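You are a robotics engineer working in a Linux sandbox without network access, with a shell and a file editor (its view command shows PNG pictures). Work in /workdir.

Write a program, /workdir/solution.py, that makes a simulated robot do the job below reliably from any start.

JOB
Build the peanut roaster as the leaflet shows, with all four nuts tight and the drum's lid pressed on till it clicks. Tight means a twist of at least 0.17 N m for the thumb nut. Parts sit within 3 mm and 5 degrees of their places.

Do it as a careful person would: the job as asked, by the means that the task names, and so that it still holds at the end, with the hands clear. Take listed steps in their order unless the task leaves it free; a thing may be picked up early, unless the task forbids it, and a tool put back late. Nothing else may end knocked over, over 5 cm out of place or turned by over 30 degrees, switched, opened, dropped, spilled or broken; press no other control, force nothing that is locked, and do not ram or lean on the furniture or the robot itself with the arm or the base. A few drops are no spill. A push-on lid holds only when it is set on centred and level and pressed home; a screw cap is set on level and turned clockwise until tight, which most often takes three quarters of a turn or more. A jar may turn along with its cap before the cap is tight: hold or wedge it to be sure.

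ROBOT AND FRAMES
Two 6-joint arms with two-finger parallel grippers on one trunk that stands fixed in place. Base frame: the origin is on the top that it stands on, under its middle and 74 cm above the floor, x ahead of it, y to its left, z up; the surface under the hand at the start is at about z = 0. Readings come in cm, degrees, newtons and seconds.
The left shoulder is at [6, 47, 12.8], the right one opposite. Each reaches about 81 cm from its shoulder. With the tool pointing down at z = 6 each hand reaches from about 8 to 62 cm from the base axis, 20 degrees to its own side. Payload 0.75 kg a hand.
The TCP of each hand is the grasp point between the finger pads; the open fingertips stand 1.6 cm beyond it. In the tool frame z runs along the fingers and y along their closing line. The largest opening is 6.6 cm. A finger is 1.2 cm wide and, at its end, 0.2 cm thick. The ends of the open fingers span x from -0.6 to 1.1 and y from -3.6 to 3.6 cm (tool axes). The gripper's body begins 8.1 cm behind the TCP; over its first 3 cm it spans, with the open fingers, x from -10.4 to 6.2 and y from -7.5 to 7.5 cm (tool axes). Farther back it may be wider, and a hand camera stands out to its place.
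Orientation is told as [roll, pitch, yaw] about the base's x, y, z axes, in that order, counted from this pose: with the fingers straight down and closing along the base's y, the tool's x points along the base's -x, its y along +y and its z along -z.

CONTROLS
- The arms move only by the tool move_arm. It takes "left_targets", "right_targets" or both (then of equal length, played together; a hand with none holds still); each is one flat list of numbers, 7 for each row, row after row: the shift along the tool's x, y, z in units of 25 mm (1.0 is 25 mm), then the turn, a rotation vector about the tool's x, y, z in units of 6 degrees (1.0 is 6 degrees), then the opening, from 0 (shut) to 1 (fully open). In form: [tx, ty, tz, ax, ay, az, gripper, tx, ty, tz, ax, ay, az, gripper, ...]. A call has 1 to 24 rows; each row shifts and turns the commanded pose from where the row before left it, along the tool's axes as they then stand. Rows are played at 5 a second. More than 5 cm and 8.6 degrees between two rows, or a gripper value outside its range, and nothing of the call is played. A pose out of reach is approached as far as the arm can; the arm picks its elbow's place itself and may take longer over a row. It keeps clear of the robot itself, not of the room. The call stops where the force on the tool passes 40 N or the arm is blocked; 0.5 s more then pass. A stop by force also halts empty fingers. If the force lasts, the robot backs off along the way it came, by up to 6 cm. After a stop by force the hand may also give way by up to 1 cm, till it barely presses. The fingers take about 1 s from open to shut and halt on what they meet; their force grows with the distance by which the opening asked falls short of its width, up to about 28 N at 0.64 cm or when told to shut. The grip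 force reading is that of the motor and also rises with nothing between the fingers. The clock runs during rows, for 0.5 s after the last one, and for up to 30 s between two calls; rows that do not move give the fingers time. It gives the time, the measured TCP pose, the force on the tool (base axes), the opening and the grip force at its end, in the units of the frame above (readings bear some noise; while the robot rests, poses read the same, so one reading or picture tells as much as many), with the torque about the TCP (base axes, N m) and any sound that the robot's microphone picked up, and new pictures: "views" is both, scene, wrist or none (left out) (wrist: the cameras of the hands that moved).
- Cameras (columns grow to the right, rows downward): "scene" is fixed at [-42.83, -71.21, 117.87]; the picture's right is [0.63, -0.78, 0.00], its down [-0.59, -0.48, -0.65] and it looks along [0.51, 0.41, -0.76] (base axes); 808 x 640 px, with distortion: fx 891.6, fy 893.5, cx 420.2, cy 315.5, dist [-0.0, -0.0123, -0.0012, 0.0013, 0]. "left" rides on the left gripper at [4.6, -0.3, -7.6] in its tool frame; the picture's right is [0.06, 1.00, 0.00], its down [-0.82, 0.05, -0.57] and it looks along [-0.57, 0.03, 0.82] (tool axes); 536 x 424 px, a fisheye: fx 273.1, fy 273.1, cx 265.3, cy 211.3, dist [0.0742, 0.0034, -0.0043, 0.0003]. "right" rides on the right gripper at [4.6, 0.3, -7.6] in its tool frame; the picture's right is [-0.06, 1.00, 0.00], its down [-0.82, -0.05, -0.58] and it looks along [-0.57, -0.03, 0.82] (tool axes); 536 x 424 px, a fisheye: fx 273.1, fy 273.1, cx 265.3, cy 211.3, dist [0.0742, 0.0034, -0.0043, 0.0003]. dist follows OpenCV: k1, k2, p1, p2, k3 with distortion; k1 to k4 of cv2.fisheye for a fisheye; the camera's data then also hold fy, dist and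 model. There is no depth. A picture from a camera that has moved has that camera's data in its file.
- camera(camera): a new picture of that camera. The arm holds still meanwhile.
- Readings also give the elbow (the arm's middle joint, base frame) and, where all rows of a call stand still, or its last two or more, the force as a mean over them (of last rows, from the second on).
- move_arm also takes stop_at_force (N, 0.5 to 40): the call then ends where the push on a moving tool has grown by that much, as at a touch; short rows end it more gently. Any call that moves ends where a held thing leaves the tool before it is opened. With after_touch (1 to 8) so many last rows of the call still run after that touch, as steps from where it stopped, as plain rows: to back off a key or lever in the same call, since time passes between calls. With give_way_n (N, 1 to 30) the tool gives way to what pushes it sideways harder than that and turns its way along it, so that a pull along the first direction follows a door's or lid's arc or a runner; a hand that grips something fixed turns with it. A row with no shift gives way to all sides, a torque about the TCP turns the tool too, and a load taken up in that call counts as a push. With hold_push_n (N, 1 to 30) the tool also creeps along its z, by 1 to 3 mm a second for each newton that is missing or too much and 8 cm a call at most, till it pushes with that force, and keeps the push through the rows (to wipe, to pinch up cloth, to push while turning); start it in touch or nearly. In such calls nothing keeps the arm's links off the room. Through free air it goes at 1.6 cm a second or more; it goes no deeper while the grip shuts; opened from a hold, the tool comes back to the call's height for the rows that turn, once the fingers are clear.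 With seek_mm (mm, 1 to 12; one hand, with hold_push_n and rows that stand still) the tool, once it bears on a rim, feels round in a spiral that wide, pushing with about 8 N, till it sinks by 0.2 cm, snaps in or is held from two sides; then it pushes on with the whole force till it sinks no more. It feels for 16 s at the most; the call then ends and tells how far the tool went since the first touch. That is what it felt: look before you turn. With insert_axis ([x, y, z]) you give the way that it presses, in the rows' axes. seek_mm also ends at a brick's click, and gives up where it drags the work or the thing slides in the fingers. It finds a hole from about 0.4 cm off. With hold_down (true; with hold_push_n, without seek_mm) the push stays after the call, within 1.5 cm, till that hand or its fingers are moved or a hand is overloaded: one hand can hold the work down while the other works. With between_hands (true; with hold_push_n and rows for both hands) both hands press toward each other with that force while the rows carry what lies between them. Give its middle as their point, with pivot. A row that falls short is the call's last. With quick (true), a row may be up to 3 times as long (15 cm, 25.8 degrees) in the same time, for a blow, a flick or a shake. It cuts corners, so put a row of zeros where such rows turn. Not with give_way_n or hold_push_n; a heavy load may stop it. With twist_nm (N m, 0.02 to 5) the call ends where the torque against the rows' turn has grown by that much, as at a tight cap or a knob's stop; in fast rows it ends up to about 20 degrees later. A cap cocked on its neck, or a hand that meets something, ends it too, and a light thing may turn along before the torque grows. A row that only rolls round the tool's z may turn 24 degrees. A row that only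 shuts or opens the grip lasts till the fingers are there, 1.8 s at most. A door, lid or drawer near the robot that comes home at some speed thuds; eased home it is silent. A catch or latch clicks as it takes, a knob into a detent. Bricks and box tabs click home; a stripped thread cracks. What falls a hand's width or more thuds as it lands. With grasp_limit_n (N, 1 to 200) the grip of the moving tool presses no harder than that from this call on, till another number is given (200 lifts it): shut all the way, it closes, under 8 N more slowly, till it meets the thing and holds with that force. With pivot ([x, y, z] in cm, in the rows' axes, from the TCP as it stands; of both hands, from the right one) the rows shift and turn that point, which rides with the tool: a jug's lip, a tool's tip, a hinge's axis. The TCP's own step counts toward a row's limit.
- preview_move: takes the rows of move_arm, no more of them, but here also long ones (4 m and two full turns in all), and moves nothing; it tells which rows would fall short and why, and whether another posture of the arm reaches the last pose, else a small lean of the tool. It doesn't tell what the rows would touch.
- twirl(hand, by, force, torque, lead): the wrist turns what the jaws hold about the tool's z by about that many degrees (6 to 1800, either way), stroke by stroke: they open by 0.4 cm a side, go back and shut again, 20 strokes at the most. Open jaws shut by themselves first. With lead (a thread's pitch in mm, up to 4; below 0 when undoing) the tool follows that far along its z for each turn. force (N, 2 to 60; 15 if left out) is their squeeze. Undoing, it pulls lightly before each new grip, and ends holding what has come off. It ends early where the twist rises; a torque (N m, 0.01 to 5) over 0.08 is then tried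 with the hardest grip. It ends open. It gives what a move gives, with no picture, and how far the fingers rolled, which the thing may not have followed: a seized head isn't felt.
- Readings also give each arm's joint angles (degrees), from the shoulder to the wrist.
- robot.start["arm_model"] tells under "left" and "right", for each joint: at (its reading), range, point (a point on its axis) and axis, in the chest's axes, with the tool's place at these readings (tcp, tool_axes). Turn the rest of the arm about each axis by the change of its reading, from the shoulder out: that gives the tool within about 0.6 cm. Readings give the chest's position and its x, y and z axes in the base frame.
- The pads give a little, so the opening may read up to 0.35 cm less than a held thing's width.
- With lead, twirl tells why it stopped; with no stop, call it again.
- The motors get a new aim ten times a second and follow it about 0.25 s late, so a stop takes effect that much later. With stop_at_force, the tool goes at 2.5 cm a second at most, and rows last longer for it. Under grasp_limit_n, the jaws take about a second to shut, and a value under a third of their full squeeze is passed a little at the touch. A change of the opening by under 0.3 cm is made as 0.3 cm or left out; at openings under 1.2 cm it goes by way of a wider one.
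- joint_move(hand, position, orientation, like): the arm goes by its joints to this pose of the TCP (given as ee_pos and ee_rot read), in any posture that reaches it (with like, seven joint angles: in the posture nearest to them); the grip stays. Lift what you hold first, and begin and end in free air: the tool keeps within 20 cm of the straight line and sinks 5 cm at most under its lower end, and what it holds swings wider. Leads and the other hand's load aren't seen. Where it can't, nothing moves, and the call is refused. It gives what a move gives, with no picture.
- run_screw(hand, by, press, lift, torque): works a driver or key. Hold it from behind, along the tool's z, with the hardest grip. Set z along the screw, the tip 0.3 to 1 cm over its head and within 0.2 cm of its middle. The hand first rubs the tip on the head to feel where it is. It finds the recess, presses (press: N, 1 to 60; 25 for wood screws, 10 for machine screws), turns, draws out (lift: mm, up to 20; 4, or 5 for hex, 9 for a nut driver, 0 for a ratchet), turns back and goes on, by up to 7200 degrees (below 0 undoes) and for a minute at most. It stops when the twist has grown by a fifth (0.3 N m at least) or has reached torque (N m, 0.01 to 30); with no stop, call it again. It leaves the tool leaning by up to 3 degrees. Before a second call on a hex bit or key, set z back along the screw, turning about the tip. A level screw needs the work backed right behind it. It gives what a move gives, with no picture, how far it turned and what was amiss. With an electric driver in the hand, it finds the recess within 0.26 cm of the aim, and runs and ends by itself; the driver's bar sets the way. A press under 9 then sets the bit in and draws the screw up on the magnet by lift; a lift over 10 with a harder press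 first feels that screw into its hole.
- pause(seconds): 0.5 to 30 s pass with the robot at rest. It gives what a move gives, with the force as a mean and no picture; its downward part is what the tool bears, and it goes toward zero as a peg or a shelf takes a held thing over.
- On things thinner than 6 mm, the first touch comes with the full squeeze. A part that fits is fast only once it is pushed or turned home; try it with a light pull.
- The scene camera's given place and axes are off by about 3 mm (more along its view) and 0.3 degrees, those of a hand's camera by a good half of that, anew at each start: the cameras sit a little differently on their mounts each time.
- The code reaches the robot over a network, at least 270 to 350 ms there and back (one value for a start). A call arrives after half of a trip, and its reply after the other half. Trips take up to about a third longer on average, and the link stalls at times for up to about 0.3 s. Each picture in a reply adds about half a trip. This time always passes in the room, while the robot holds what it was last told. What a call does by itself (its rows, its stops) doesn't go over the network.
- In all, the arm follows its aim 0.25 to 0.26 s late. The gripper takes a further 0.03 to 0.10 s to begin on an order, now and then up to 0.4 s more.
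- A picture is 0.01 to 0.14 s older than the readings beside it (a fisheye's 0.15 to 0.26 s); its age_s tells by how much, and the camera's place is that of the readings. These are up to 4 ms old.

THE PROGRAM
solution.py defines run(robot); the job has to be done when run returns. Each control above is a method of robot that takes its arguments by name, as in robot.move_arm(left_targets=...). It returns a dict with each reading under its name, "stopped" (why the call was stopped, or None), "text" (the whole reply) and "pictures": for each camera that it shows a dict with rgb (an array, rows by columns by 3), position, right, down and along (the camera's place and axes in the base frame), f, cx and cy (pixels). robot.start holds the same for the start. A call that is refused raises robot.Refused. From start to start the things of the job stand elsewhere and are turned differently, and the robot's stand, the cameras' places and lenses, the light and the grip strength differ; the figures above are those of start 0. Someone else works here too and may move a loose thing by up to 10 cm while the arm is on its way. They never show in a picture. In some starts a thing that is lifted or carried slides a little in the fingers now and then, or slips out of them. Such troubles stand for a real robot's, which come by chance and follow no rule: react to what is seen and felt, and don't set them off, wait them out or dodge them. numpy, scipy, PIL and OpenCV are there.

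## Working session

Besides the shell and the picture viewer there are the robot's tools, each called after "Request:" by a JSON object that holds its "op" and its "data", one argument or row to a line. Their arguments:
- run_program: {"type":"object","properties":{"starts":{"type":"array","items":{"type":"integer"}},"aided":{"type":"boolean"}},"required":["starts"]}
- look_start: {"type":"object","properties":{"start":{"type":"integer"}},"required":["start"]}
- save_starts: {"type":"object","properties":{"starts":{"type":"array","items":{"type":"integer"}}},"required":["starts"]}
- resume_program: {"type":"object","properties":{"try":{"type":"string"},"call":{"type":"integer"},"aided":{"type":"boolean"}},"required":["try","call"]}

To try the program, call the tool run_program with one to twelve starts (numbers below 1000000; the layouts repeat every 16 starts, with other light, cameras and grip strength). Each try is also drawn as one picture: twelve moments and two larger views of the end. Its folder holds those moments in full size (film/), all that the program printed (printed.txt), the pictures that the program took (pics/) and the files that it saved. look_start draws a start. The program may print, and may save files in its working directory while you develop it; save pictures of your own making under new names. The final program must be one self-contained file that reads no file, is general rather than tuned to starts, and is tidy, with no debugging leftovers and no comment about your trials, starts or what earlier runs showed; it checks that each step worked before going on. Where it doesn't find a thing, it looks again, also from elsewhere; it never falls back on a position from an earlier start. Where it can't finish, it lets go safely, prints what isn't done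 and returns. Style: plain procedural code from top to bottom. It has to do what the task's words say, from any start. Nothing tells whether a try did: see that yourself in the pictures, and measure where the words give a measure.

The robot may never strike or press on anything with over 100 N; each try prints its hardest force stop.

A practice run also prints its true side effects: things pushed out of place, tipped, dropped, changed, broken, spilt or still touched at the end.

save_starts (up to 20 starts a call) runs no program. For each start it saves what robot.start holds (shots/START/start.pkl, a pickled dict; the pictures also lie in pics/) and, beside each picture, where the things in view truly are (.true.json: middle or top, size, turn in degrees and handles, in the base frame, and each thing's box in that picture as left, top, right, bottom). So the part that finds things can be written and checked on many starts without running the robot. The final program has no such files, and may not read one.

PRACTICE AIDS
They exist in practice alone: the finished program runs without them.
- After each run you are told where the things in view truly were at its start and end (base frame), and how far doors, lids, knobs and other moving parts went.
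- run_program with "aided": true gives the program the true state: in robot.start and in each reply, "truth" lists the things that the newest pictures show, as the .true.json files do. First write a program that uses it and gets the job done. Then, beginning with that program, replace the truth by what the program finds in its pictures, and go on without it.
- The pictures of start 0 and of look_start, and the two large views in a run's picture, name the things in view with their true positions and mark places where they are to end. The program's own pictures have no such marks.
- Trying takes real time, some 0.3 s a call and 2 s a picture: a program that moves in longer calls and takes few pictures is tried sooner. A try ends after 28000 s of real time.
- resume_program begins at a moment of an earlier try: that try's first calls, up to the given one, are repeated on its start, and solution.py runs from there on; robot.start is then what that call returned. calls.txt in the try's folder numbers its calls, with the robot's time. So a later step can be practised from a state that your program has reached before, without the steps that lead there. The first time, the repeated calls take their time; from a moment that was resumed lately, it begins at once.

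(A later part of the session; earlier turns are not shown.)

```bash
cd /workdir && cat src/i_act.py
```

```text
# ---------------------------------------------------------------- the survey

SURVEY = np.array([[10, -15, 105, -20, 115, -15], [15, -15, 110, -25, 90, -60], [5, 25, 65, -20, 100, -85],
                   [25, -15, 110, -35, 65, -145], [35, 0, 95, 15, 105, 20], [50, 15, 75, -15, 60, -125],
                   [60, 15, 75, -10, 105, -30], [75, 10, 75, 0, 95, 75], [25, 30, 60, 35, 110, 70],
                   [25, 5, 100, 45, 60, 140], [55, -10, 95, 30, 65, 120]], float)
SURVEY_ORDER = {"left": (10, 9, 8, 7, 6, 5, 4, 0, 1, 2, 3, 0), "right": (0, 1, 2, 3, 0, 4, 5, 6, 7, 8, 9, 10)}


def survey():
    """Look over the table with both hands, calibrate them and find everything."""
    views = []
    drive({hand: [PARK * SIGNS[hand]] for hand in HANDS})
    for numbers in zip(*(SURVEY_ORDER[hand] for hand in HANDS)):
        drive({hand: [SURVEY[number] * SIGNS[hand]] for hand, number in zip(HANDS, numbers)})
        views += [look(hand) for hand in HANDS]
    drive({hand: [PARK * SIGNS[hand]] for hand in HANDS})
    scene = look(None)
    things = WORLD["things"]
    things.append({"kind": "base", "pose": calibrate(views, scene), "seat": np.eye(4)})
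    views.append(scene)
    WORLD["edge"] = find_table_edge(views)
    WORLD["wall"] = WORLD["edge"] + 2.5
    things.append(find_leaflet(views, things))
    things += [find_board("rack", -1, views, things), find_board("cradle", 1, views, things)]
    things += find_racked_panels(things[2], views, things)
    for kind, count in COUNTS.items():
        tried = {}
        for _ in range(count - len(loose_parts(kind))):
            found = find_part(kind, views, known_but(), False, tried) or find_part(kind, views, known_but(), True, tried)
            things.append(found or {"kind": kind, "pose": np.eye(4), "lost": "anywhere"})


# ---------------------------------------------------------------- carrying


def base():
    return WORLD["things"][0]


def carried_along():
    """Bring the poses of held parts up to date."""
    for hand, arm in ARMS.items():
        if arm["held"]:
            arm["held"]["part"]["pose"] = tool_now(hand) @ arm["held"]["grip"]


def mark_lost(part):
    """Note that the part has to be looked for near its last pose."""
    part.pop("seat", None)
    part["lost"] = "near"


def check_grip(hand):
    """Raise Trouble where the part has left the fingers."""
    held = ARMS[hand]["held"]
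    carried_along()
    if held and (width_now(hand) < held["shut"] - max(0.12, 0.3 * held["shut"]) or "left the tool" in str(ROBOT["reply"]["stopped"])):
        ARMS[hand]["held"] = None
        mark_lost(held["part"])
        raise Trouble("the %s slipped out" % held["part"]["kind"])


def make_way(hand, goals):
    """Send the other arm off where it stands near this one at any of these joint readings."""
    other = other_hand(hand)
    bodies = arm_bodies(other, read_joints(other))
    if min(clearance(arm_bodies(hand, q), bodies, 4) for q in goals) < 4:
        travel(other, PARK * SIGNS[other])


def back_off(hand, corners):
    """Go back a little along a way on which the arm has met something, and keep farther off from now on."""
    WORLD["bumps"] += 1
    WORLD["wall"] -= 1.0 * (hand == "left" and "upper arm" in ROBOT["reply"]["stopped"])
    steps = [corners[0]] + short_rows(hand, corners[0], corners[1:], 2.0)
    reached = np.abs(np.array(steps) - read_joints(hand)).max(axis=1).argmin()
    move(hand, steps[max(reached - 4, 0):max(reached, 1)][::-1], 2.0, learnt=False)


def travel(hand, goal):
    """Take the arm by a free way to the joint readings goal."""
    if ARMS[hand]["astray"]:
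        regain_aim(hand)
    try:
        corners = route(hand, goal)
    except Trouble:
        other = other_hand(hand)
        if ARMS[other]["held"] or np.abs(read_joints(other) - PARK * SIGNS[other]).max() < 5:
            raise
        move(other, route(other, PARK * SIGNS[other]), learnt=False)
        corners = route(hand, goal)
    ARMS[hand]["lag"], start = np.zeros(6), read_joints(hand)
    arrived = move(hand, corners)
    check_grip(hand)
    if not arrived:
        reason = ROBOT["reply"]["stopped"]
        if reason:
            back_off(hand, [start] + corners)
        raise Trouble("the %s arm did not arrive: %s" % (hand, reason or "out of reach"))
    learn_lag(hand, 0.6)


def rise(hand, height, stride=2.0):
    """Lift the hand, straight up as far as it can."""
    move(hand, [lifted(hand, read_joints(hand), share * height) for share in (0.25, 0.5, 0.75, 1)], stride, learnt=False)
    check_grip(hand)


def withdraw(hand, way):
    """Take the open fingers off a part in this direction, and lift them."""
    if way[2] < 0.99:
        move(hand, line(hand, tool_now(hand), shift(*3 * way) @ tool_now(hand)), 1.5, learnt=False)
    rise(hand, LIFT + 1)


def look_at_part(hand, part, doubt, reach):
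    """Measure a part from the hand's camera; tells whether it is still about where it was."""
    kind, view, known = part["kind"], look(hand), known_but(part)
    shape, colour = SHAPES[kind], evidence(view, COLOURS[kind], known)
    blockers = blockers_near(known, part["pose"][:3, 3], shape["radius"] + 4)
    starts = [part["pose"], slide_jointly([view], [colour], shape, part["pose"], reach, [0], blockers)[1]]
    fit = best_fit([view], shape, starts, doubt, blockers, prior=part["pose"])
    merit = fit["score"] + 0.3 * colour_fit([view], [colour], shape, fit["pose"])
    note("look", kind, "merit", merit, fit["score"], "moved", pose_step(inv(part["pose"]) @ fit["pose"]))
    if merit > 0.5:
        part["pose"] = fit["pose"]
    return merit > 0.5


def grasp_miss(hand, part, grasp):
    return pose_step(inv(part["pose"] @ grasp["frame"]) @ tool_now(hand))


def reach_for(hand, part, grasp, back):
    """Bring the open fingers round the part, coming from this shift away; tells whether the part is still there."""
    for attempt in range(4):
        tool = part["pose"] @ grasp["frame"]
        start = shift(*(back * (1 if attempt == 0 else 0.6))) @ tool
        move(hand, [joints_to(hand, shift(*back * 0.5) @ start)] * (attempt == 0) + [joints_to(hand, start)], 1.2)
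        if attempt == 0:
            learn_lag(hand, 0.6)
        arrived = move(hand, line(hand, start, tool), 1.0)
        if not look_at_part(hand, part, [0.25, 0.25, 0.1, 1.5, 1.5, 3], 0.4):
            return False
        miss = grasp_miss(hand, part, grasp)
        note("reach", part["kind"], miss, ROBOT["reply"][hand + "_ft_force"])
        if not arrived or np.all(np.abs(miss[:3]) < [0.22, 0.3, 0.22]):
            break
        learn_lag(hand, 0.6)
    return norm(miss[:3]) < 0.7


def close_on(hand, part, grasp):
    """Shut the fingers on the part and check that they have it."""
    set_fingers(hand, 0)
    note("shut", part["kind"], width_now(hand), ROBOT["reply"][hand + "_finger_force"])
    if not -0.45 < width_now(hand) - grasp["width"] < 0.4 or width_now(hand) < 0.04:
        set_fingers(hand, grasp["width"] + 1.5)
        return False
    grip = inv(tool_now(hand)) @ part["pose"]
    miss = pose_step(grip @ grasp["frame"])
    grip = step_pose(miss * [1, 0, 1, 0, 1, 0]) @ inv(grasp["frame"])
    ARMS[hand]["held"] = dict(grasp, part=part, grip=grip, shut=width_now(hand), failures=0, origin=part["pose"])
    return True


def go_above(hand, tool):
    """Take the open hand to where its camera looks down on this pose of the tool."""
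    low, obstacles = joints_to(hand, tool), surroundings()
    ARMS[hand]["opening"] = OPEN
    heights = [lifted(hand, low, height) for height in (4.5, 7, 10, 13)]
    above = max(heights, key=lambda q: clearance(arm_bodies(hand, q), obstacles, 1))
    make_way(hand, [low, above])
    travel(hand, above)


def take(part, plan):
    """Shut the hand on a part by the planned grasp; tells whether it was there."""
    hand, grasp = plan["hand"], plan["grasp"]
    go_above(hand, shift(*2 * plan["way in"]) @ part["pose"] @ grasp["frame"])
    if not look_at_part(hand, part, [0.5, 0.5, 0.12, 3, 3, 5], 0.8):
        return False
    ARMS[hand]["opening"] = plan["opening"]
    if reach_for(hand, part, grasp, 3 * plan["way in"]):
        if grasp["shallow"]:
            move(hand, [joints_to(hand, shift(z=-0.45) @ part["pose"] @ grasp["frame"])], 0.5)
        if close_on(hand, part, grasp):
            return True
    withdraw(hand, plan["way in"])
    return False


def pick(part, plan):
    """Take a loose part and lift it."""
    part["misses"] = part.get("misses", 0) + 1
    if not take(part, plan):
        mark_lost(part)
        raise Trouble("the %s was not where it had been seen" % part["kind"])
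    part["misses"] = 0
    rise(plan["hand"], LIFT + 1)


def let_go(plan):
    carried_along()
    ARMS[plan["hand"]]["held"] = None
    set_fingers(plan["hand"], plan["release"])
    withdraw(plan["hand"], plan["way out"])


def check_slide(hand, grip):
    """Raise Trouble where the part has left this grip by so much that its way has to be planned anew."""
    held = ARMS[hand]["held"]
    change = pose_step(held["grip"] @ inv(grip))
    if norm(change[:3]) > 0.9 or norm(change[3:]) > 9:
        raise Trouble("the %s has slid in the fingers" % held["part"]["kind"])


def put_down(part, plan):
    """Set a held part down for a while."""
    hand, grip = plan["hand"], ARMS[plan["hand"]]["held"]["grip"]
    above = joints_to(hand, shift(z=LIFT) @ tool_for(hand, plan["target"]))
    make_way(hand, [above, joints_to(hand, tool_for(hand, plan["target"]))])
    travel(hand, above)
    measure_held(hand, [look(hand)])
    check_slide(hand, grip)
    tool = tool_for(hand, plan["target"])
    move(hand, line(hand, shift(z=LIFT) @ tool, shift(z=-0.25) @ tool), 1.0)
    check_grip(hand)
    let_go(plan)
    part["pose"] = plan["target"]
    if plan["target"][2, 2] < 0.999:
        mark_lost(part)


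def set_aside(hand):
    """Put down a part that cannot go on as it is held."""
    held = ARMS[hand]["held"]
    part = held["part"]
    turns = [pose(turn=DOWN) @ spin(y=lean) @ held["grip"] for lean in (0, -30, 30)]
    stops = [stop for place in free_spots(part, 3) for turn in turns for stop in stops_at(part, place, turn)]
    plan = plan_direct(part, picks_of(part, None), stops + [held["origin"]] * int(held["origin"][2, 3] < 9), False)
    if plan["cost"] == np.inf:
        raise Trouble("there is no place to put the %s down" % part["kind"])
    put_down(part, plan)
    mark_lost(part)


def drag(part):
    """Draw a part that cannot be taken into the open, with the shut fingers pressed on it."""
    hand, tool, aside = plan_drag(part)
    go_above(hand, shift(z=2) @ tool)
    tool = inv(part["pose"]) @ tool
    there = look_at_part(hand, part, [0.5, 0.5, 0.12, 3, 3, 5], 0.8)
    mark_lost(part)
    if there:
        over, pressed = (shift(z=height) @ part["pose"] @ tool for height in (3, -0.7))
        set_fingers(hand, 0)
        move(hand, [joints_to(hand, over)], 1.2)
        move(hand, line(hand, over, pressed) + line(hand, pressed, shift(*aside) @ pressed), 0.5)
        rise(hand, LIFT + 1)
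        part["pose"] = shift(*aside) @ part["pose"]


def hand_over(part, plan):
    """Pass a held part to the other hand."""
    giver, taker, grasp = plan["hand"], other_hand(plan["hand"]), plan["taken"]
    goal = joints_to(giver, tool_for(giver, plan["meeting"]))
    make_way(giver, [goal])
    travel(giver, goal)
    grip = ARMS[giver]["held"]["grip"]
    measure_held(giver, [look(giver)])
    check_slide(giver, grip)
    ARMS[taker]["opening"] = OPEN
    travel(taker, joints_to(taker, part["pose"] @ grasp["frame"] @ shift(z=-6)))
    check_grip(giver)
    given, back = ARMS[giver]["held"], -3 * (part["pose"] @ grasp["frame"])[:3, 2]
    taken = look_at_part(taker, part, [0.5, 0.5, 0.5, 3, 3, 3], 0.8)
    if taken:
        ARMS[taker]["opening"] = min(grasp["width"] + 2, OPEN)
        taken = reach_for(taker, part, grasp, back) and close_on(taker, part, grasp)
    leaver = giver if taken else taker
    if taken:
        ARMS[giver]["held"] = None
        set_fingers(giver, given["width"] + 1.5)
    move(leaver, line(leaver, tool_now(leaver), tool_now(leaver) @ shift(z=-5)), 1.5, learnt=False)
    check_grip(other_hand(leaver))
    if not taken:
        given["failures"] += 1
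        raise Trouble("the %s hand could not take the %s" % (taker, part["kind"]))


# ---------------------------------------------------------------- looking for lost parts


def watch_poses(hand, centre, elevations, distances):
    """Tool poses from which the hand's camera looks at the centre."""
    cameras = []
    for azimuth in range(0, 360, 20):
        for elevation in elevations:
            for distance in distances:
                facing = shift(*centre) @ spin(z=azimuth) @ spin(y=-elevation) @ shift(x=distance) @ spin(y=-90) @ spin(z=90)
                cameras += [facing @ spin(z=roll) @ spin(x=-14) for roll in range(0, 360, 45)]
    return np.array(cameras) @ inv(ARMS[hand]["mount"])


def visit(hand, q):
    """Take a free hand to these joint readings; tells whether it got there."""
    try:
        make_way(hand, [q])
        travel(hand, q)
    except Trouble:
        return False
    return True


def views_round(centre, elevations, distances):
    """Look at a place from three sides."""
    views, obstacles, hand = [], surroundings(), min(HANDS, key=lambda hand: norm(SHOULDERS[hand] - centre))
    ARMS[hand]["opening"] = OPEN
    tools = watch_poses(hand, centre, elevations, distances)
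    joints, sights = joints_to(hand, tools), unit(centre - (tools @ ARMS[hand]["mount"])[:, :3, 3])
    costs = strain(hand, tools) + sights[:, 2]
    for _ in range(3):
        _, at = cheapest(costs + np.abs(joints - read_joints(hand)).max(axis=1) / 150,
                         lambda number: 0 if clearance(arm_bodies(hand, joints[number]), obstacles, 4) >= 4 else np.inf)
        if at:
            views += [look(hand)] if visit(hand, joints[at]) else []
            costs = costs + 3 * np.exp(-(norm(sights - sights[at], axis=1) / 0.6) ** 2)
    return views


def views_all_over():
    """Go through the poses of the survey again, as far as they are free."""
    views = []
    for hand in HANDS:
        ARMS[hand]["opening"] = OPEN
        views += [look(hand) for q in SURVEY * SIGNS[hand] if clearance(arm_bodies(hand, q), surroundings(), 2) >= 2 and visit(hand, q)]
        visit(hand, PARK * SIGNS[hand])
    return views


def seek(part):
    """Look for a lost part: near its last place or, once that has failed, all over the table."""
    kind, views, found = part["kind"], [], None
    centre = middle_of(part) * [1, 1, 0] + 2 * UP
    if part["lost"] == "anywhere":
        found = best_find(kind, views_all_over())
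        centre = middle_of(found) if found else None
    for elevations, distances in (((50, 65, 80), (25, 30)), ((40, 55, 70), (22, 27, 34))) if centre is not None else ():
        views += views_round(centre, elevations, distances)
        found = best_find(kind, views) or found
        if found and is_sure(found, kind) and norm(middle_of(found) - centre) < 12:
            break
        centre = middle_of(found) if found else centre + [0.5, 0.5, 1]
    note("FOUND", kind, *((found["merit"], found["pose"][:3, 3], "tilt", angle_between(found["pose"][:3, 2], UP), truth_miss(found)) if found else ("nothing",)))
    part.update({"pose": found["pose"], "lost": None} if found else {"lost": "anywhere"})


def best_find(kind, views):
    """The likeliest part of this kind that the views and the scene camera show besides the known ones, or None."""
    views = views + [look(None)]
    found = [find_part(kind, views, known_but(), False, {})]
    if not found[0] or not is_sure(found[0], kind):
        found.append(find_part(kind, views, known_but(), True, {}))
    return max(filter(None, found), key=lambda fit: fit["merit"], default=None)


def find_lost(kind):
    """Look for the lost parts of a kind; all over the table only when no other is at hand."""
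    for where in ("near", "anywhere"):
        for part in WORLD["things"]:
            if part["kind"] == kind and part.get("lost") == where and (where == "near" or not loose_parts(kind)):
                seek(part)
    if not loose_parts(kind):
        raise Trouble("no %s is to be seen" % kind)


# ---------------------------------------------------------------- measuring at the roaster


def mounted():
    return [thing for thing in WORLD["things"] if "seat" in thing and not holder_of(thing)]


def post_watcher(holder, part, frame, ways):
    """Put the free hand where its camera sees the part at this pose and stays clear of the holder at the joint readings ways."""
    hand, shape = other_hand(holder), SHAPES[part["kind"]]
    points = apply(frame, shape["skin"][::max(1, len(shape["skin"]) // 60)])
    points = np.vstack([points, points - ENTRY[part["kind"]] * 0.3 * UP - UP * HOVER])
    centre, tool = points.mean(axis=0), true_tool(ARMS[holder]["errors"], holder, ways[0])
    ARMS[hand]["opening"] = OPEN
    tools = np.vstack([watch_poses(hand, centre, (25, 40, 55), (19, 24, 30)), [tool_now(hand)]])
    joints, eyes = joints_to(hand, tools), (tools @ ARMS[hand]["mount"])[:, :3, 3]
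    sight = unit(centre - eyes)
    costs = 0.3 * strain(hand, tools) + norm(centre - eyes, axis=1) / 10 - 1.0 * np.minimum(np.abs(sight @ tool[:3, int(part["kind"] != "nut")]), 0.7)
    costs += np.minimum(np.abs(joints - joints[-1]).max(axis=1) / 60, 0.5) + np.abs(joints - joints[-1]).max(axis=1) / 300
    near, arm = surroundings(), [each for q in ways + [read_joints(holder)] for each in arm_bodies(holder, q)]
    hiding = finger_frames(tool, ARMS[holder]["held"]["width"]) + [(PALM, tool)] + blockers_near(mounted(), centre, 10)

    def hindrance(number):
        view = {"camera": tools[number] @ ARMS[hand]["mount"], "robot": finger_frames(tools[number], OPEN), **ARMS[hand]["optics"]}
        shown = np.mean(in_picture(view, pixels_of(view, points), 25) & unhidden(view, points, hiding))
        bodies = arm_bodies(hand, joints[number])
        return 4 * (1 - shown) if shown > 0.1 and clearance(bodies, near, 2.5) >= 2.5 and clearance(bodies, arm, 3) >= 3 else np.inf

    for _ in range(3):
        _, at = cheapest(costs, hindrance, slack=0.9)
        if not at:
            break
        try:
            if at[0] < len(tools) - 1:
                travel(hand, joints[at])
            return True
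        except Trouble:
            costs[np.abs(joints - joints[at]).max(axis=1) < 25] = np.inf
    return False


def roaster_shape():
    """The base and all that is fixed on it."""
    return joined([(SHAPES[thing["kind"]], thing["seat"]) for thing in mounted() if thing["kind"] not in ("drum", "lid")])


def place_roaster(frame):
    for thing in mounted():
        thing["pose"] = frame @ thing["seat"]


def look_for_roaster(views, blockers):
    """Search a wider space for the roaster, and raise Trouble where it has been moved."""
    whole, before, views = roaster_shape(), base()["pose"], [look(None)] + views
    found = sorted((slide_jointly(views[:1], [None], whole, before @ spin(z=yaw), 11, [0], blockers) for yaw in range(-45, 46, 3)), key=lambda found: -found[0])
    starts = [slide_jointly(views, [None] * len(views), whole, frame, 1.2, [0], blockers)[1] for _, frame in found[:4]]
    fit = best_fit(views, whole, starts, [1, 1, 0.003, 0.01, 0.01, 3], blockers)
    change = pose_step(inv(before) @ fit["pose"])
    note("WIDE", fit["score"], change)
    if fit["score"] > 0.4 and (norm(change[:2]) > 1 or abs(change[5]) > 4):
        place_roaster(fit["pose"])
        raise Trouble("the roaster has been moved")


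def register(views, blockers):
    """Find the roaster in the views, and set their cameras right by it."""
    whole = roaster_shape()
    blockers = blockers + [(SHAPES[thing["kind"]], thing["pose"]) for thing in mounted() if thing["kind"] in ("drum", "lid")]
    starts = [base()["pose"], slide_jointly(views, [None] * len(views), whole, base()["pose"], 1.2, [0], blockers)[1]]
    fit = best_fit(views, whole, starts[int(norm(starts[0] - starts[1]) < 0.2):], [1, 1, 0.003, 0.01, 0.01, 3], blockers, spreads=(4, 3, 2, 1.5))
    note("base", fit["score"], pose_step(inv(base()["pose"]) @ fit["pose"])[[0, 1, 5]])
    if fit["score"] < 0.35:
        look_for_roaster(views, blockers)
    place_roaster(fit["pose"])
    for view in views:
        own = fit_shape([view], whole, fit["pose"], [0.15, 0.15, 0.15, 0.25, 0.25, 0.25], blockers, (3, 2, 1.5, 1, 1, 1))
        note("  cam", view["hand"], own["score"], round(own["length"]), pose_step(inv(fit["pose"]) @ own["pose"]))
        view["camera"] = fit["pose"] @ inv(own["pose"]) @ view["camera"]


def measure_held(hand, views, doubtful=True):
    """Find how the part lies in the fingers; if doubtful, it may also have swung far or be upside down."""
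    held, tool = ARMS[hand]["held"], tool_now(hand)
    part, expected, tip = held["part"], tool @ held["grip"], tool @ shift(0.35, 0, 1)
    shape, blockers = SHAPES[part["kind"]], blockers_near(known_but(part), expected[:3, 3], 12)
    maps = [evidence(view, COLOURS[part["kind"]], known_but(part)) for view in views]

    def fit_from(starts, prior):
        return best_fit(views, shape, starts, [0.6, 0.2, 0.6, 1, 10, 1], blockers, axes=tool[:3, :3], prior=prior)

    def swung(angles, reach):
        frames = [tip @ spin(y=angle) @ inv(tip) @ expected for angle in angles]
        slid = [slide_jointly(views, maps, shape, frame, reach, np.linspace(-reach, reach, 5), blockers) for frame in frames]
        return [frame for _, frame in sorted(slid, key=lambda found: -found[0])[:2]]

    fit = fit_from([expected] + swung((0, -5, 5, -10, 10, -18, 18, -30, 30), 0.65), expected)
    others = [fit_from([start], start) for start in swung(range(-96, 97, 6), 1.3)] if doubtful and fit["score"] < 0.42 else []
    if doubtful and part["kind"] in FLIPS:
        others.append(fit_from([fit["pose"] @ FLIPS[part["kind"]]], fit["pose"] @ FLIPS[part["kind"]]))
    note("held", part["kind"], fit["score"], round(fit["length"]), "grip change", pose_step(inv(tip) @ fit["pose"] @ inv(expected) @ tip), np.array([o["score"] for o in others]))
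    fit = max([dict(fit, score=fit["score"] + 0.07)] + others, key=lambda fit: fit["score"])
    held["grip"], part["pose"] = inv(tool) @ fit["pose"], fit["pose"]


def refit(views, thing, doubt=(0.2, 0.2, 0.2, 2, 2, 2), start=None):
    """Measure a thing on the roaster anew."""
    blockers = blockers_near(known_but(thing), thing["pose"][:3, 3], 12)
    return fit_shape(views, SHAPES[thing["kind"]], thing["pose"] if start is None else start, doubt, blockers, (2, 2, 1.5, 1, 1, 1))


def seat_now(kind, seat, views):
    """Where a part of this kind is to go, by the thing that takes it."""
    wanted = base()["pose"] @ seat
    hosts = [thing for thing in mounted() if thing["kind"] == HOSTS.get(kind, "base")]
    hosts = hosts if kind == "drum" else sorted(hosts, key=lambda thing: norm(thing["pose"][:3, 3] - wanted[:3, 3]))[:1]
    frames = [refit(views, host)["pose"] @ inv(host.get("meant", np.eye(4))) @ seat for host in hosts]
    if kind == "drum":
        ends = [apply(frame, apply(inv(seat) @ host["meant"], [0, 0, 1.33])) for frame, host in zip(frames, hosts)]
        return pose(np.mean(ends, axis=0), wanted[:3, :3]) @ spin(z=wrap(heading(ends[0] - ends[1]) - heading(wanted[:3, 0]), 180))
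    return frames[0] if kind == "lid" else pose(frames[0][:3, 3]) @ spin(z=heading(frames[0][:3, 0]))


HOVER = 1.0
HOSTS = {"bar": "pan", "bearing": "bridge", "drum": "bearing", "lid": "drum"}


def nearest_target(kind, seat, frame):
    """The pose in the seat that takes the least turn from this one."""
    if kind in ROUND:
        swing = np.cross(frame[:3, 2], seat[:3, 2])
        return pose(seat[:3, 3], spin(*np.degrees(np.arcsin(norm(swing))) * unit(swing))[:3, :3] @ frame[:3, :3])
    return max(targets_for(kind, seat), key=lambda target: np.trace(target[:3, :3].T @ frame[:3, :3]))


def miss_from(target, frame):
    """How a pose lies from the target: along it, across it and above it, and turned about these directions."""
    level = pose(target[:3, 3]) @ spin(z=heading(target[:3, 0]))
    return pose_step(inv(level) @ frame @ inv(target) @ level)


def observe(hand, seat, watched, doubtful=False):
    """Look at the held part and its seat; gives the pose that the part is to have."""
    part = ARMS[hand]["held"]["part"]
    carried_along()
    views = [look(each) for each in (hand, other_hand(hand))[:1 + watched]]
    register(views, [(SHAPES[part["kind"]], part["pose"])])
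    measure_held(hand, views, doubtful)
    target = nearest_target(part["kind"], seat_now(part["kind"], seat, views), part["pose"])
    note("  off", miss_from(target, part["pose"]))
    return target
```

```bash
cd /workdir && cat src/j_fit.py src/e_move.py
```

```text
# ---------------------------------------------------------------- feeling parts into their seats
# The big joints stick by several millimetres. So the shoulder alone bears down while the wrist alone searches.

BEAR = 0.45
HALF_SPANS = {"bar": 4.25, "long": 8.35, "short": 5.35, "bridge": POST_Y}


def offset(hand, target):
    """How the held part lies from the target, by the arm's readings."""
    carried_along()
    return miss_from(target, ARMS[hand]["held"]["part"]["pose"])


def tool_for(hand, frame):
    return frame @ inv(ARMS[hand]["held"]["grip"])


def joint_effects(hand, target):
    """How a degree of each joint shifts and turns the held part, in the target's axes."""
    q, arm = read_joints(hand), ARMS[hand]
    steps = [miss_from(target, true_tool(arm["errors"], hand, q + nudge) @ arm["held"]["grip"])
             for nudge in np.vstack([np.zeros(6), 0.1 * np.eye(6)])]
    return 10 * (np.array(steps[1:]) - steps[0]).T


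def take_up_slack(hand):
    """Note how far each joint's aim has to lead for it to turn one way or the other."""
    arm, q = ARMS[hand], read_joints(hand)
    arm["usual lead"] = np.array([0.1 * way - droop(hand, q, way * np.ones(6)) for way in (-1, 1)])
    arm["lead"] = arm["usual lead"].copy()
    arm["lead"][1, 1] = np.clip(arm["aim"][1] - q[1], arm["lead"][1, 1], arm["lead"][1, 1] + 0.3)


def slide(hand, target, spot, height):
    """Bear down toward this height over the target, and slide the part to the spot: along, across and turned."""
    arm, q, effects, now = ARMS[hand], read_joints(hand), joint_effects(hand, target), offset(hand, target)
    turn = np.zeros(6)
    if spot is not None:
        turn[3:] = np.clip(np.linalg.solve(effects[[0, 1, 5], 3:], spot - now[[0, 1, 5]]), -3, 3)
    way = np.sign(turn) * (np.abs(turn) > 0.04)
    sides = (way > 0).astype(int), np.arange(6)
    aim = np.where(way != 0, q + turn + arm["lead"][sides], arm["aim"])
    aim[1] = q[1] + arm["lead"][1, 1] + (height - now[2] - effects[2] @ turn) / effects[2, 1]
    drive({hand: [aim]}, 0.13 if spot is not None else 0.2)
    check_grip(hand)
    after = read_joints(hand)
    lead = arm["aim"] - after + 0.15 * way * ((after - q) * way < 0.04)
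    usual = arm["usual lead"][sides]
    arm["lead"][sides] = np.where(way != 0, np.clip(lead, usual - 1.2, usual + 1.2), arm["lead"][sides])
    note("  slide", spot, height, "->", offset(hand, target), "F", ROBOT["reply"][hand + "_ft_force"], "aim-q", arm["aim"] - after, "dq", after - q, tru(hand))
    return offset(hand, target)[2]


def touch_down(hand, target, entry):
    """Lower the part till it bears on the rim of its seat or sinks in; gives its height."""
    take_up_slack(hand)
    height = slide(hand, target, None, entry - BEAR)
    for _ in range(4):
        if height < entry + 0.12:
            break
        ARMS[hand]["lead"][1, 1] += 0.15
        height = slide(hand, target, None, entry - BEAR)
    return height


def has_sunk(hand, target, top):
    """Whether the part has sunk from this height on the rim; a short part has to show it by going on."""
    kind, height = ARMS[hand]["held"]["part"]["kind"], offset(hand, target)[2]
    enough = max(ENTRY[kind] - 0.38, 0.14)
    return height < enough or height < top - 0.17 and (kind in HALF_SPANS or slide(hand, target, None, height - 0.65) < enough)


def search(hand, target, entry, top):
    """Sweep the part to and fro on the rim; tells whether it sank."""
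    side = 1 if offset(hand, target)[1] > 0 else -1
    for number, along in enumerate((0, 0.1, -0.1, 0.03, 0.2, -0.2)):
        for across in (0.25 * side, -0.25 * side):
            slide(hand, target, np.array([along, across, 0]), entry - BEAR - 0.04 * number)
            if norm(offset(hand, target)[:2]) > 1.0:
                return False
            if has_sunk(hand, target, top):
                return True
        side = -side
    return False


def work_onto_stud(hand, seat, watched):
    """Nudge a nut that bears on its stud till the tip is in its hole, looking each time; gives the target, or None."""
    for number in range(8):
        target = observe(hand, seat, watched)
        miss = offset(hand, target)
        if norm(miss[:2]) < 0.2 and miss[2] < ENTRY["nut"] - 0.2:
            return target
        if norm(miss[:2]) > 0.5:
            break
        spot = np.r_[-0.05 * unit(miss[:2]), miss[5]] if norm(miss[:2]) > 0.08 or number % 2 else None
        slide(hand, target, spot, ENTRY["nut"] - BEAR - 0.07 * number)
    return None


def end_heights(hand, target):
    part = ARMS[hand]["held"]["part"]
    half = HALF_SPANS.get(part["kind"], 0)
    return apply(inv(target) @ part["pose"], [[half, 0, 0], [-half, 0, 0]])[:, 2]


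def swing_in(hand, target, ends):
    """With one end in its seat, swing the other over its own."""
    low = 1 if ends[0] < ends[1] else -1
    half, height = HALF_SPANS[ARMS[hand]["held"]["part"]["kind"]], offset(hand, target)[2]
    for across in (0.1, -0.1, 0.1):
        slide(hand, target, np.array([0.12 * low, across, -low * np.degrees(across / half)]), height - 0.3)


def push_home(hand, target):
    """Take a part that has entered down to its seat; tells whether it got there."""
    height = offset(hand, target)[2]
    for _ in range(7):
        goal = max(height - 1.6, -0.4)
        move(hand, line(hand, tool_now(hand), tool_for(hand, shift(z=goal) @ target)), 0.5)
        check_grip(hand)
        before, height = height, offset(hand, target)[2]
        note("  home", offset(hand, target), ROBOT["reply"][hand + "_ft_force"], tru(hand))
        if height < 0.15 or height > before - 0.15:
            break
    return height < (0.45 if ARMS[hand]["held"]["part"]["kind"] == "nut" else 0.25)


def approach(hand, plan, seat):
    """Bring the held part over its seat, with the other hand watching; gives its target and whether it is watched."""
    part, target = ARMS[hand]["held"]["part"], plan["target"]
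    kind = part["kind"]
    clear = ENTRY[kind] + (3.0 if kind in PANELS else 1.4)
    hover = joints_to(hand, tool_for(hand, shift(z=clear) @ target))
    above = lifted(hand, hover, 2.5)
    make_way(hand, [hover, above])
    ways = [hover, above, lifted(hand, hover, 7), joints_to(hand, tool_for(hand, target))]
    watched = post_watcher(hand, part, shift(z=ENTRY[kind] + HOVER) @ target, ways)
    post, grip = read_joints(other_hand(hand)), ARMS[hand]["held"]["grip"]
    travel(hand, above)
    if not watched or np.abs(read_joints(other_hand(hand)) - post).max() > 3:
        watched = post_watcher(hand, part, shift(z=ENTRY[kind] + HOVER) @ target, ways)
    for attempt in range(3):
        move(hand, [lifted(hand, hover, 1.5), hover], 1.0)
        check_grip(hand)
        learn_lag(hand, 0.6)
        note("q", read_joints(hand))
        target = observe(hand, seat, watched, attempt == 0)
        check_slide(hand, grip)
        hover = joints_to(hand, tool_for(hand, shift(z=clear) @ target))
        miss = offset(hand, target)
        if norm(miss[:2]) < 0.6 and norm(miss[3:]) < 3:
            break
    return target, watched


def feel_in(hand, seat, target, watched):
    """Work the held part from above its seat into it; gives the target, or None where it did not go in."""
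    kind = ARMS[hand]["held"]["part"]["kind"]
    entry, start = ENTRY[kind], target @ shift(y=0.5) if kind in PANELS else target
    over = [tool_for(hand, shift(z=entry + rise) @ start) for rise in (2.8 if kind in PANELS else 1.4, 0.55)]
    move(hand, [joints_to(hand, shift(z=1.2) @ over[0]), joints_to(hand, over[0])] + line(hand, *over), 0.6)
    note("  near", offset(hand, target), ARMS[hand]["aim"] - read_joints(hand))
    top = touch_down(hand, target, entry)
    if top > entry + 0.4:
        return None
    if kind == "nut":
        return work_onto_stud(hand, seat, watched)
    if not has_sunk(hand, target, entry - 0.05) and not search(hand, target, entry, top):
        return None
    for _ in range(4 * (kind in HALF_SPANS)):
        target = observe(hand, seat, watched)
        ends = end_heights(hand, target)
        note("ENDS", ends)
        if ends.max() < entry - 0.2 or ends.min() < entry - 1.3:
            break
        swing_in(hand, target, ends)
    if kind in HALF_SPANS and ends.max() > entry - 0.2:
        return None
    return target


# ---------------------------------------------------------------- moving and looking

OPEN = 6.6
ROW_UNITS = np.array([2.5, 2.5, 2.5, 6.0, 6.0, 6.0])
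JOINT_AXES = (2, 1, 1, 2, 1, 2)
LINK_WEIGHTS = ((1, 0.8, 20.0), (3, 0.7, 18.0), (5, 0.9, 9.0))
JOINT_GIVE = np.array([0.0, 0.014, 0.011, 0.07, 0.07, 0.0])
JOINT_DRAG = np.array([0.07, 0.3, 0.3, 0.15, 0.2, 0.2])
SIGNS = {"left": np.array([-1, 1, 1, -1, 1, -1]), "right": np.ones(6)}

ROBOT = {"heard": ""}
ARMS = {}
WORLD = {"things": [], "edge": 57.0, "wall": 59.5, "bumps": 0}


class Trouble(Exception):
    """A step did not work."""


def connect(robot):
    ROBOT.update(link=robot, reply=robot.start)
    for hand in HANDS:
        tool, lens = read_tool(robot.start, hand), robot.start["pictures"][hand]
        mount = inv(tool) @ camera_pose(lens)
        ARMS[hand] = {"aim": joints_for(hand, tool), "opening": OPEN, "errors": arm_errors(hand, np.zeros(18)),
                      "held": None, "told mount": mount, "mount": mount, "way": np.zeros(6), "lag": np.zeros(6), "astray": False,
                      "optics": make_view(lens)}


def call(name, **arguments):
    ROBOT["reply"] = getattr(ROBOT["link"], name)(**arguments)
    ROBOT["heard"] += "".join(line for line in ROBOT["reply"]["text"].split("\n") if line.startswith("heard"))
    return ROBOT["reply"]


def read_joints(hand):
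    return joints_for(hand, read_tool(ROBOT["reply"], hand))


def tool_now(hand):
    return true_tool(ARMS[hand]["errors"], hand, read_joints(hand))


def width_now(hand):
    return ROBOT["reply"][hand + "_grip_width"]


def joints_to(hand, tools):
    return readings_for(ARMS[hand]["errors"], hand, tools)


def aim_view(view):
    """Give the view the camera's pose and the parts of the robot in sight, as they follow from its joint readings."""
    view.update(robot=[], covered={})
    for hand, (q, width) in view["postures"].items():
        tool = true_tool(ARMS[hand]["errors"], hand, q)
        view["robot"] += finger_frames(tool, width)
        if hand == view["hand"]:
            view.update(tool=tool, camera=tool @ ARMS[hand]["mount"])
        elif view["hand"] is None or norm(tool[:3, 3] - tool_at(view["hand"], view["postures"][view["hand"]][0])[:3, 3]) < 40:
            view["robot"] += [(PALM, tool)] + [link[:2] for link in link_bodies(hand, q) if view["hand"] is None]
    return view


def view_from(hand, picture):
    postures = {each: (read_joints(each), width_now(each)) for each in HANDS}
    if hand:
        postures[hand] = joints_for(hand, camera_pose(picture) @ inv(ARMS[hand]["told mount"])), width_now(hand)
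    camera = None if hand else WORLD.get("scene", camera_pose(picture))
    return aim_view(dict(make_view(picture), hand=hand, postures=postures, camera=camera))


def look(hand):
    """A new view from the hand's camera, or with None from the scene camera."""
    return view_from(hand, ROBOT["link"].camera(camera=hand or "scene")["pictures"][hand or "scene"])


def droop(hand, q, way):
    """How far the joints come to rest from their aim, under their load and after turning this way."""
    frames = joint_frames(hand, q)
    load = np.zeros(6)
    for link, weight, reach in LINK_WEIGHTS:
        centre = frames[link][:3, 3] + reach * frames[link][:3, 2]
        for joint in range(link + 1):
            arm, axis = centre - frames[joint][:3, 3], frames[joint][:3, JOINT_AXES[joint]]
            load[joint] += weight * (arm[0] * axis[1] - arm[1] * axis[0])
    sag = JOINT_GIVE * load
    return sag - (JOINT_DRAG + 0.4 * np.abs(sag)) * way


def short_rows(hand, start, corners, stride=4.6, turn=8.3):
    """Joint poses through the corners that lie no more than a row apart."""
    rows = []
    for corner in corners:
        count = 1
        while True:
            steps = [start + (corner - start) * i / count for i in range(count + 1)]
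            tools = [tool_at(hand, q) for q in steps]
            moves = np.array([pose_step(inv(a) @ b) for a, b in zip(tools, tools[1:])])
            excess = max(norm(moves[:, :3], axis=1).max() / stride, norm(moves[:, 3:], axis=1).max() / turn)
            if excess <= 1:
                break
            count = max(count + 1, int(count * excess))
        rows += steps[1:]
        start = corner
    return rows


def drive(paths, stride=4.6, **options):
    """Send each hand in paths through its joint aims; tells whether they all ran without a stop."""
    paths = {hand: short_rows(hand, ARMS[hand]["aim"], corners, stride, min(8.3, 4 * stride)) for hand, corners in paths.items()}
    count = max(map(len, paths.values()))
    for first in range(0, count, 24):
        targets = {}
        for hand, path in paths.items():
            arm, rows = ARMS[hand], []
            for q in (path + path[-1:] * count)[first:min(first + 24, count)]:
                rows += [*(pose_step(inv(tool_at(hand, arm["aim"])) @ tool_at(hand, q)) / ROW_UNITS), arm["opening"] / OPEN]
                arm["aim"] = q
            targets[hand + "_targets"] = [float(number) for number in rows]
        reply = call("move_arm", views="none", **targets, **options)
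        if reply["stopped"] or "out of reach" in reply["text"]:
            for hand in paths:
                lose_aim(hand)
            return False
    return True


def lose_aim(hand):
    """Note that the robot has changed the arm's aim by itself."""
    ARMS[hand].update(aim=read_joints(hand), astray=True, lag=np.zeros(6))


def regain_aim(hand):
    """Set the arm's aim anew, to where it stands in free air."""
    arm, q = ARMS[hand], read_joints(hand)
    aim = q - droop(hand, q, np.zeros(6))
    tool = tool_at(hand, aim)
    try:
        call("joint_move", hand=hand, position=tool[:3, 3].tolist(), like=ROBOT["reply"][hand + "_joint angles"],
             orientation=Rotation.from_matrix(tool[:3, :3] @ DOWN).as_euler("xyz", degrees=True).tolist())
    except ROBOT["link"].Refused:
        arm["aim"] = aim
        return
    arm.update(aim=aim, astray=False)


def move(hand, corners, stride=4.6, learnt=True, **options):
    """Take the arm through these joint readings, allowing for its droop and, if learnt, for how it lagged at its last rest."""
    arm, last, aims = ARMS[hand], read_joints(hand), []
    for q in corners:
        arm["way"] = np.where(np.abs(q - last) > 0.1, np.sign(q - last), arm["way"])
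        aims.append(q - droop(hand, q, arm["way"]) - learnt * arm["lag"])
        last = q
    return drive({hand: aims}, stride, **options)


def learn_lag(hand, share=1.0):
    """Note how far the arm, at rest in free air, stands from where its droop would have it."""
    arm, q = ARMS[hand], read_joints(hand)
    arm["lag"] = arm["lag"] + share * (q - arm["aim"] - droop(hand, q, arm["way"]) - arm["lag"])


def line(hand, start, end, step=1.5):
    """Joint readings that take the tool straight from one pose to another."""
    change = pose_step(inv(start) @ end)
    count = int(max(norm(change[:3]) / step, norm(change[3:]) / 8)) + 1
    corners = joints_to(hand, np.array([start @ step_pose(change * (i + 1) / count) for i in range(count)]))
    if not np.all((corners > JOINT_LOW - 8) & (corners < JOINT_HIGH + 3)) or wall_room(hand, corners).min() < -0.5:
        raise Trouble("out of the %s arm's reach" % hand)
    return list(corners)


def set_fingers(hand, opening):
    ARMS[hand]["opening"] = float(np.clip(opening, 0, OPEN))
    return drive({hand: [ARMS[hand]["aim"]]})
```

Request:
{"op": "run_program", "data": {
  "starts": [1,2,3,12],
  "aided": true
}}

```text
start 1: the program ran to its end; ended at 1369 s after 744 calls; force stops 2, the hardest at 50 N; side effects: roaster nut d is still touched; picture: runs/020_start1/film.png
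truly, at the start (base frame, cm): roaster base middle [30.6, 2.9, 4.1], turned -89.0 degrees; ash pan middle [36.0, 47.9, 1.9], turned -93.0 degrees; grate bar middle [23.7, -39.4, 2.0], turned -20.0 degrees; grate bar middle [27.4, -14.4, 1.7], turned 61.0 degrees; grate bar middle [15.3, -14.7, 1.0], turned -50.0 degrees; grate bar middle [19.9, -30.8, 1.2], turned -41.0 degrees; long side panel middle [42.0, -17.5, 3.6], turned 0.0 degrees; short end panel middle [43.0, -25.1, 3.6], turned 0.0 degrees; red bridge middle [33.7, -48.8, 3.0], turned 66.0 degrees; brass bearing middle [15.8, 25.4, 1.4], turned 145.0 degrees; long side panel middle [42.0, -21.3, 3.6], turned 0.0 degrees; short end panel middle [43.0, -28.9, 3.6], turned 0.0 degrees; red bridge middle [46.0, -34.3, 4.0], turned -96.0 degrees; brass bearing middle [35.2, 22.0, 2.4], turned -90.0 degrees; roasting drum middle [46.5, 31.9, 7.6], turned -90.0 degrees; thumb nut middle [19.4, 45.2, 0.8], turned -115.0 degrees
truly, at the end (base frame, cm): roaster base middle [28.0, 0.6, 4.1], turned -104.0 degrees; ash pan middle [28.0, 0.6, 2.0], turned 76.0 degrees; grate bar middle [28.5, 2.2, 3.0], turned 166.0 degrees; grate bar middle [27.0, -4.1, 3.0], turned -14.0 degrees; grate bar middle [27.8, -1.0, 3.0], turned 166.0 degrees; grate bar middle [29.3, 5.2, 3.0], turned 166.0 degrees; long side panel middle [33.7, -0.8, 3.6], turned 76.0 degrees; short end panel middle [30.2, 9.1, 3.6], turned -14.0 degrees; red bridge middle [25.8, -7.8, 9.2], turned 76.0 degrees; brass bearing middle [15.8, 25.4, 1.4], turned 145.0 degrees; long side panel middle [22.4, 2.1, 3.6], turned 76.0 degrees; short end panel middle [25.9, -7.9, 3.6], turned -14.0 degrees; red bridge middle [30.2, 9.2, 9.2], turned 76.0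 degrees; brass bearing middle [35.2, 22.0, 2.4], turned -90.0 degrees; roasting drum middle [46.5, 31.9, 7.6], turned -90.0 degrees; thumb nut middle [19.4, 45.2, 0.8], turned -115.0 degrees
de8c1e3441 bas0.00 lea0.77 rac0.64 cra0.70 lon0.72 lon0.57 sho0.67 sho0.68 dru0.55 pan0.83 bri0.83 bri0.87 lid0.79 bea0.76 bea0.69 nut0.79 nut0.76 nut0.73 nut0.72 bar0.95 bar0.92 bar0.89 bar0.91
Stopped: no nut could be fitted
While clearing the right hand: there is no place to put the nut down.
While clearing the right hand: there is no place to put the nut down.
While clearing the right hand: there is no place to put the nut down.
real 2276 cpu 149

start 2: the program ran to its end; ended at 1991 s after 1099 calls; force stops 0; side effects: none; picture: runs/020_start2/film.png
truly, at the start (base frame, cm): roaster base middle [30.8, 3.0, 4.1], turned -89.0 degrees; ash pan middle [35.6, 36.9, 2.0], turned 96.0 degrees; grate bar middle [44.2, -39.0, 2.0], turned 166.0 degrees; grate bar middle [33.4, -37.5, 2.0], turned 97.0 degrees; grate bar middle [22.2, -11.1, 1.0], turned -164.0 degrees; grate bar middle [16.8, -23.9, 1.0], turned -47.0 degrees; long side panel middle [42.0, -17.3, 3.6], turned 0.0 degrees; short end panel middle [43.0, -25.0, 3.6], turned 0.0 degrees; red bridge middle [26.3, -30.5, 4.0], turned -17.0 degrees; brass bearing middle [42.8, 11.3, 1.4], turned 33.0 degrees; long side panel middle [42.0, -21.2, 3.6], turned 0.0 degrees; short end panel middle [43.0, -28.8, 3.6], turned 0.0 degrees; red bridge middle [51.6, -47.2, 0.9], turned 88.0 degrees; brass bearing middle [35.2, 22.0, 2.4], turned -90.0 degrees; roasting drum middle [46.5, 31.9, 7.6], turned -90.0 degrees; thumb nut middle [32.1, 17.9, 1.8], turned 63.0 degrees
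truly, at the end (base frame, cm): roaster base middle [27.7, 1.0, 4.1], turned -106.0 degrees; ash pan middle [27.7, 0.9, 2.0], turned 74.0 degrees; grate bar middle [29.0, 5.5, 3.0], turned -16.0 degrees; grate bar middle [28.1, 2.5, 3.0], turned 164.0 degrees; grate bar middle [26.5, -3.7, 3.0], turned 164.0 degrees; grate bar middle [27.2, -0.6, 3.0], turned 164.0 degrees; long side panel middle [33.3, -0.6, 3.6], turned 74.0 degrees; short end panel middle [30.1, 9.4, 3.6], turned 164.0 degrees; red bridge middle [30.1, 9.4, 9.2], turned -106.0 degrees; brass bearing middle [42.8, 11.3, 1.4], turned 33.0 degrees; long side panel middle [22.2, 2.6, 3.6], turned 74.0 degrees; short end panel middle [25.3, -7.5, 3.6], turned -16.0 degrees; red bridge middle [25.1, -7.5, 9.2], turned 74.0 degrees; brass bearing middle [35.2, 22.0, 2.4], turned -90.0 degrees; roasting drum middle [46.5, 31.9, 7.6], turned -90.0 degrees; thumb nut middle [16.5, 4.2, 0.8], turned -37.0 degrees
e8d63d6c41 bas0.00 lea0.80 rac0.66 cra0.66 lon0.73 lon0.73 sho0.68 sho0.72 dru0.72 pan0.90 bri0.92 bri0.95 lid0.89 bea0.86 bea0.75 nut0.83 nut0.88 nut0.82 nut0.88 bar0.99 bar0.99 bar0.93 bar0.93
Stopped: no nut could be fitted
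real 3174 cpu 276

start 3: the program ran to its end; ended at 2134 s after 1046 calls; force stops 1, the hardest at 40 N; side effects: none; picture: runs/020_start3/film.png
truly, at the start (base frame, cm): roaster base middle [30.0, -2.1, 4.1], turned -89.0 degrees; ash pan middle [28.9, 45.8, 1.7], turned 118.0 degrees; grate bar middle [26.3, -19.4, 0.4], turned -178.0 degrees; grate bar middle [16.7, -4.8, 1.0], turned -130.0 degrees; grate bar middle [27.2, -40.2, 2.0], turned 125.0 degrees; grate bar middle [26.1, -16.0, 1.0], turned 1.0 degrees; long side panel middle [42.0, -22.4, 3.6], turned 0.0 degrees; short end panel middle [43.0, -30.0, 3.6], turned 0.0 degrees; red bridge middle [37.8, -59.7, 3.0], turned 23.0 degrees; brass bearing middle [19.6, 32.5, 1.9], turned -89.0 degrees; long side panel middle [42.0, -26.2, 3.6], turned 0.0 degrees; short end panel middle [43.0, -33.8, 3.6], turned 0.0 degrees; red bridge middle [46.3, -42.2, 4.0], turned 121.0 degrees; brass bearing middle [35.2, 17.0, 2.4], turned -90.0 degrees; roasting drum middle [46.5, 26.9, 7.6], turned -90.0 degrees; thumb nut middle [26.0, 11.0, 1.0], turned 121.0 degrees
truly, at the end (base frame, cm): roaster base middle [28.5, -4.8, 4.1], turned -95.0 degrees; ash pan middle [28.6, -4.8, 2.0], turned -95.0 degrees; grate bar middle [28.9, 0.0, 3.0], turned 175.0 degrees; grate bar middle [28.6, -6.4, 3.0], turned 175.0 degrees; grate bar middle [28.8, -3.2, 3.0], turned 175.0 degrees; grate bar middle [28.2, -9.5, 3.0], turned -5.0 degrees; long side panel middle [22.7, -4.3, 3.6], turned 85.0 degrees; short end panel middle [29.2, 4.0, 3.6], turned 175.0 degrees; red bridge middle [27.7, -13.5, 9.2], turned 85.0 degrees; brass bearing middle [19.6, 32.5, 1.9], turned -89.0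 degrees; long side panel middle [34.3, -5.3, 3.6], turned 85.0 degrees; short end panel middle [27.8, -13.5, 3.6], turned -5.0 degrees; red bridge middle [29.3, 3.9, 9.2], turned -95.0 degrees; brass bearing middle [35.2, 17.0, 2.4], turned -90.0 degrees; roasting drum middle [46.5, 26.9, 7.6], turned -90.0 degrees; thumb nut middle [20.7, 10.4, 1.1], turned 95.0 degrees
3be883ea6b bas0.00 lea0.80 rac0.61 cra0.71 lon0.76 lon0.74 sho0.76 sho0.73 dru0.65 pan0.86 bri0.94 bri0.89 lid0.76 bea0.75 bea0.71 nut0.85 nut0.82 nut0.81 nut0.77 bar0.86 bar0.84 bar0.89 bar0.90
Stopped: no nut could be fitted
real 3795 cpu 398

start 12: the program ran to its end; ended at 2319 s after 1273 calls; force stops 0; side effects: none; picture: runs/020_start12/film.png
truly, at the start (base frame, cm): roaster base middle [34.4, -0.5, 4.1], turned -93.0 degrees; ash pan middle [35.2, 38.8, 2.0], turned -90.0 degrees; grate bar middle [17.0, -28.9, 1.5], turned -43.0 degrees; grate bar middle [17.6, -9.9, 1.0], turned -141.0 degrees; grate bar middle [52.2, -35.0, 1.0], turned 112.0 degrees; grate bar middle [27.7, -40.4, 2.0], turned 31.0 degrees; long side panel middle [40.9, -17.2, 3.6], turned -1.0 degrees; short end panel middle [41.9, -24.9, 3.6], turned -1.0 degrees; red bridge middle [41.2, -34.1, 4.0], turned -91.0 degrees; brass bearing middle [24.7, 35.3, 2.4], turned -82.0 degrees; long side panel middle [40.9, -21.0, 3.6], turned -1.0 degrees; short end panel middle [41.8, -28.6, 3.6], turned -1.0 degrees; red bridge middle [47.7, -44.8, 3.0], turned -89.0 degrees; brass bearing middle [35.2, 22.0, 2.4], turned -90.0 degrees; roasting drum middle [46.5, 31.9, 7.6], turned -90.0 degrees; thumb nut middle [22.5, 53.7, 0.8], turned 135.0 degrees
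truly, at the end (base frame, cm): roaster base middle [32.9, -1.6, 4.1], turned -96.0 degrees; ash pan middle [32.9, -1.6, 2.0], turned -96.0 degrees; grate bar middle [32.7, -3.2, 3.0], turned 174.0 degrees; grate bar middle [32.5, -6.4, 3.0], turned 174.0 degrees; grate bar middle [33.1, 0.0, 3.0], turned -6.0 degrees; grate bar middle [33.5, 3.2, 3.0], turned 174.0 degrees; long side panel middle [27.1, -1.1, 3.6], turned 84.0 degrees; short end panel middle [33.8, 7.1, 3.6], turned -6.0 degrees; red bridge middle [33.9, 7.2, 9.2], turned -96.0 degrees; brass bearing middle [33.8, 7.2, 11.4], turned -96.0 degrees; long side panel middle [38.7, -2.2, 3.6], turned 84.0 degrees; short end panel middle [32.0, -10.4, 3.6], turned -6.0 degrees; red bridge middle [32.0, -10.4, 9.2], turned -96.0 degrees; brass bearing middle [32.0, -10.4, 11.4], turned -96.0 degrees; roasting drum middle [32.6, -4.4, 11.1], turned -96.0 degrees; thumb nut middle [28.0, 7.7, 7.7], turned 64.0 degrees
edbd7daa29 bas0.00 lea0.86 rac0.72 cra0.65 lon0.74 lon0.64 sho0.64 sho0.76 dru0.64 pan0.85 bri0.98 bri0.96 lid0.74 bea0.79 bea0.76 nut0.83 nut0.82 nut0.82 nut0.82 bar1.03 bar0.93 bar1.02 bar0.94
real 4374 cpu 185
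```

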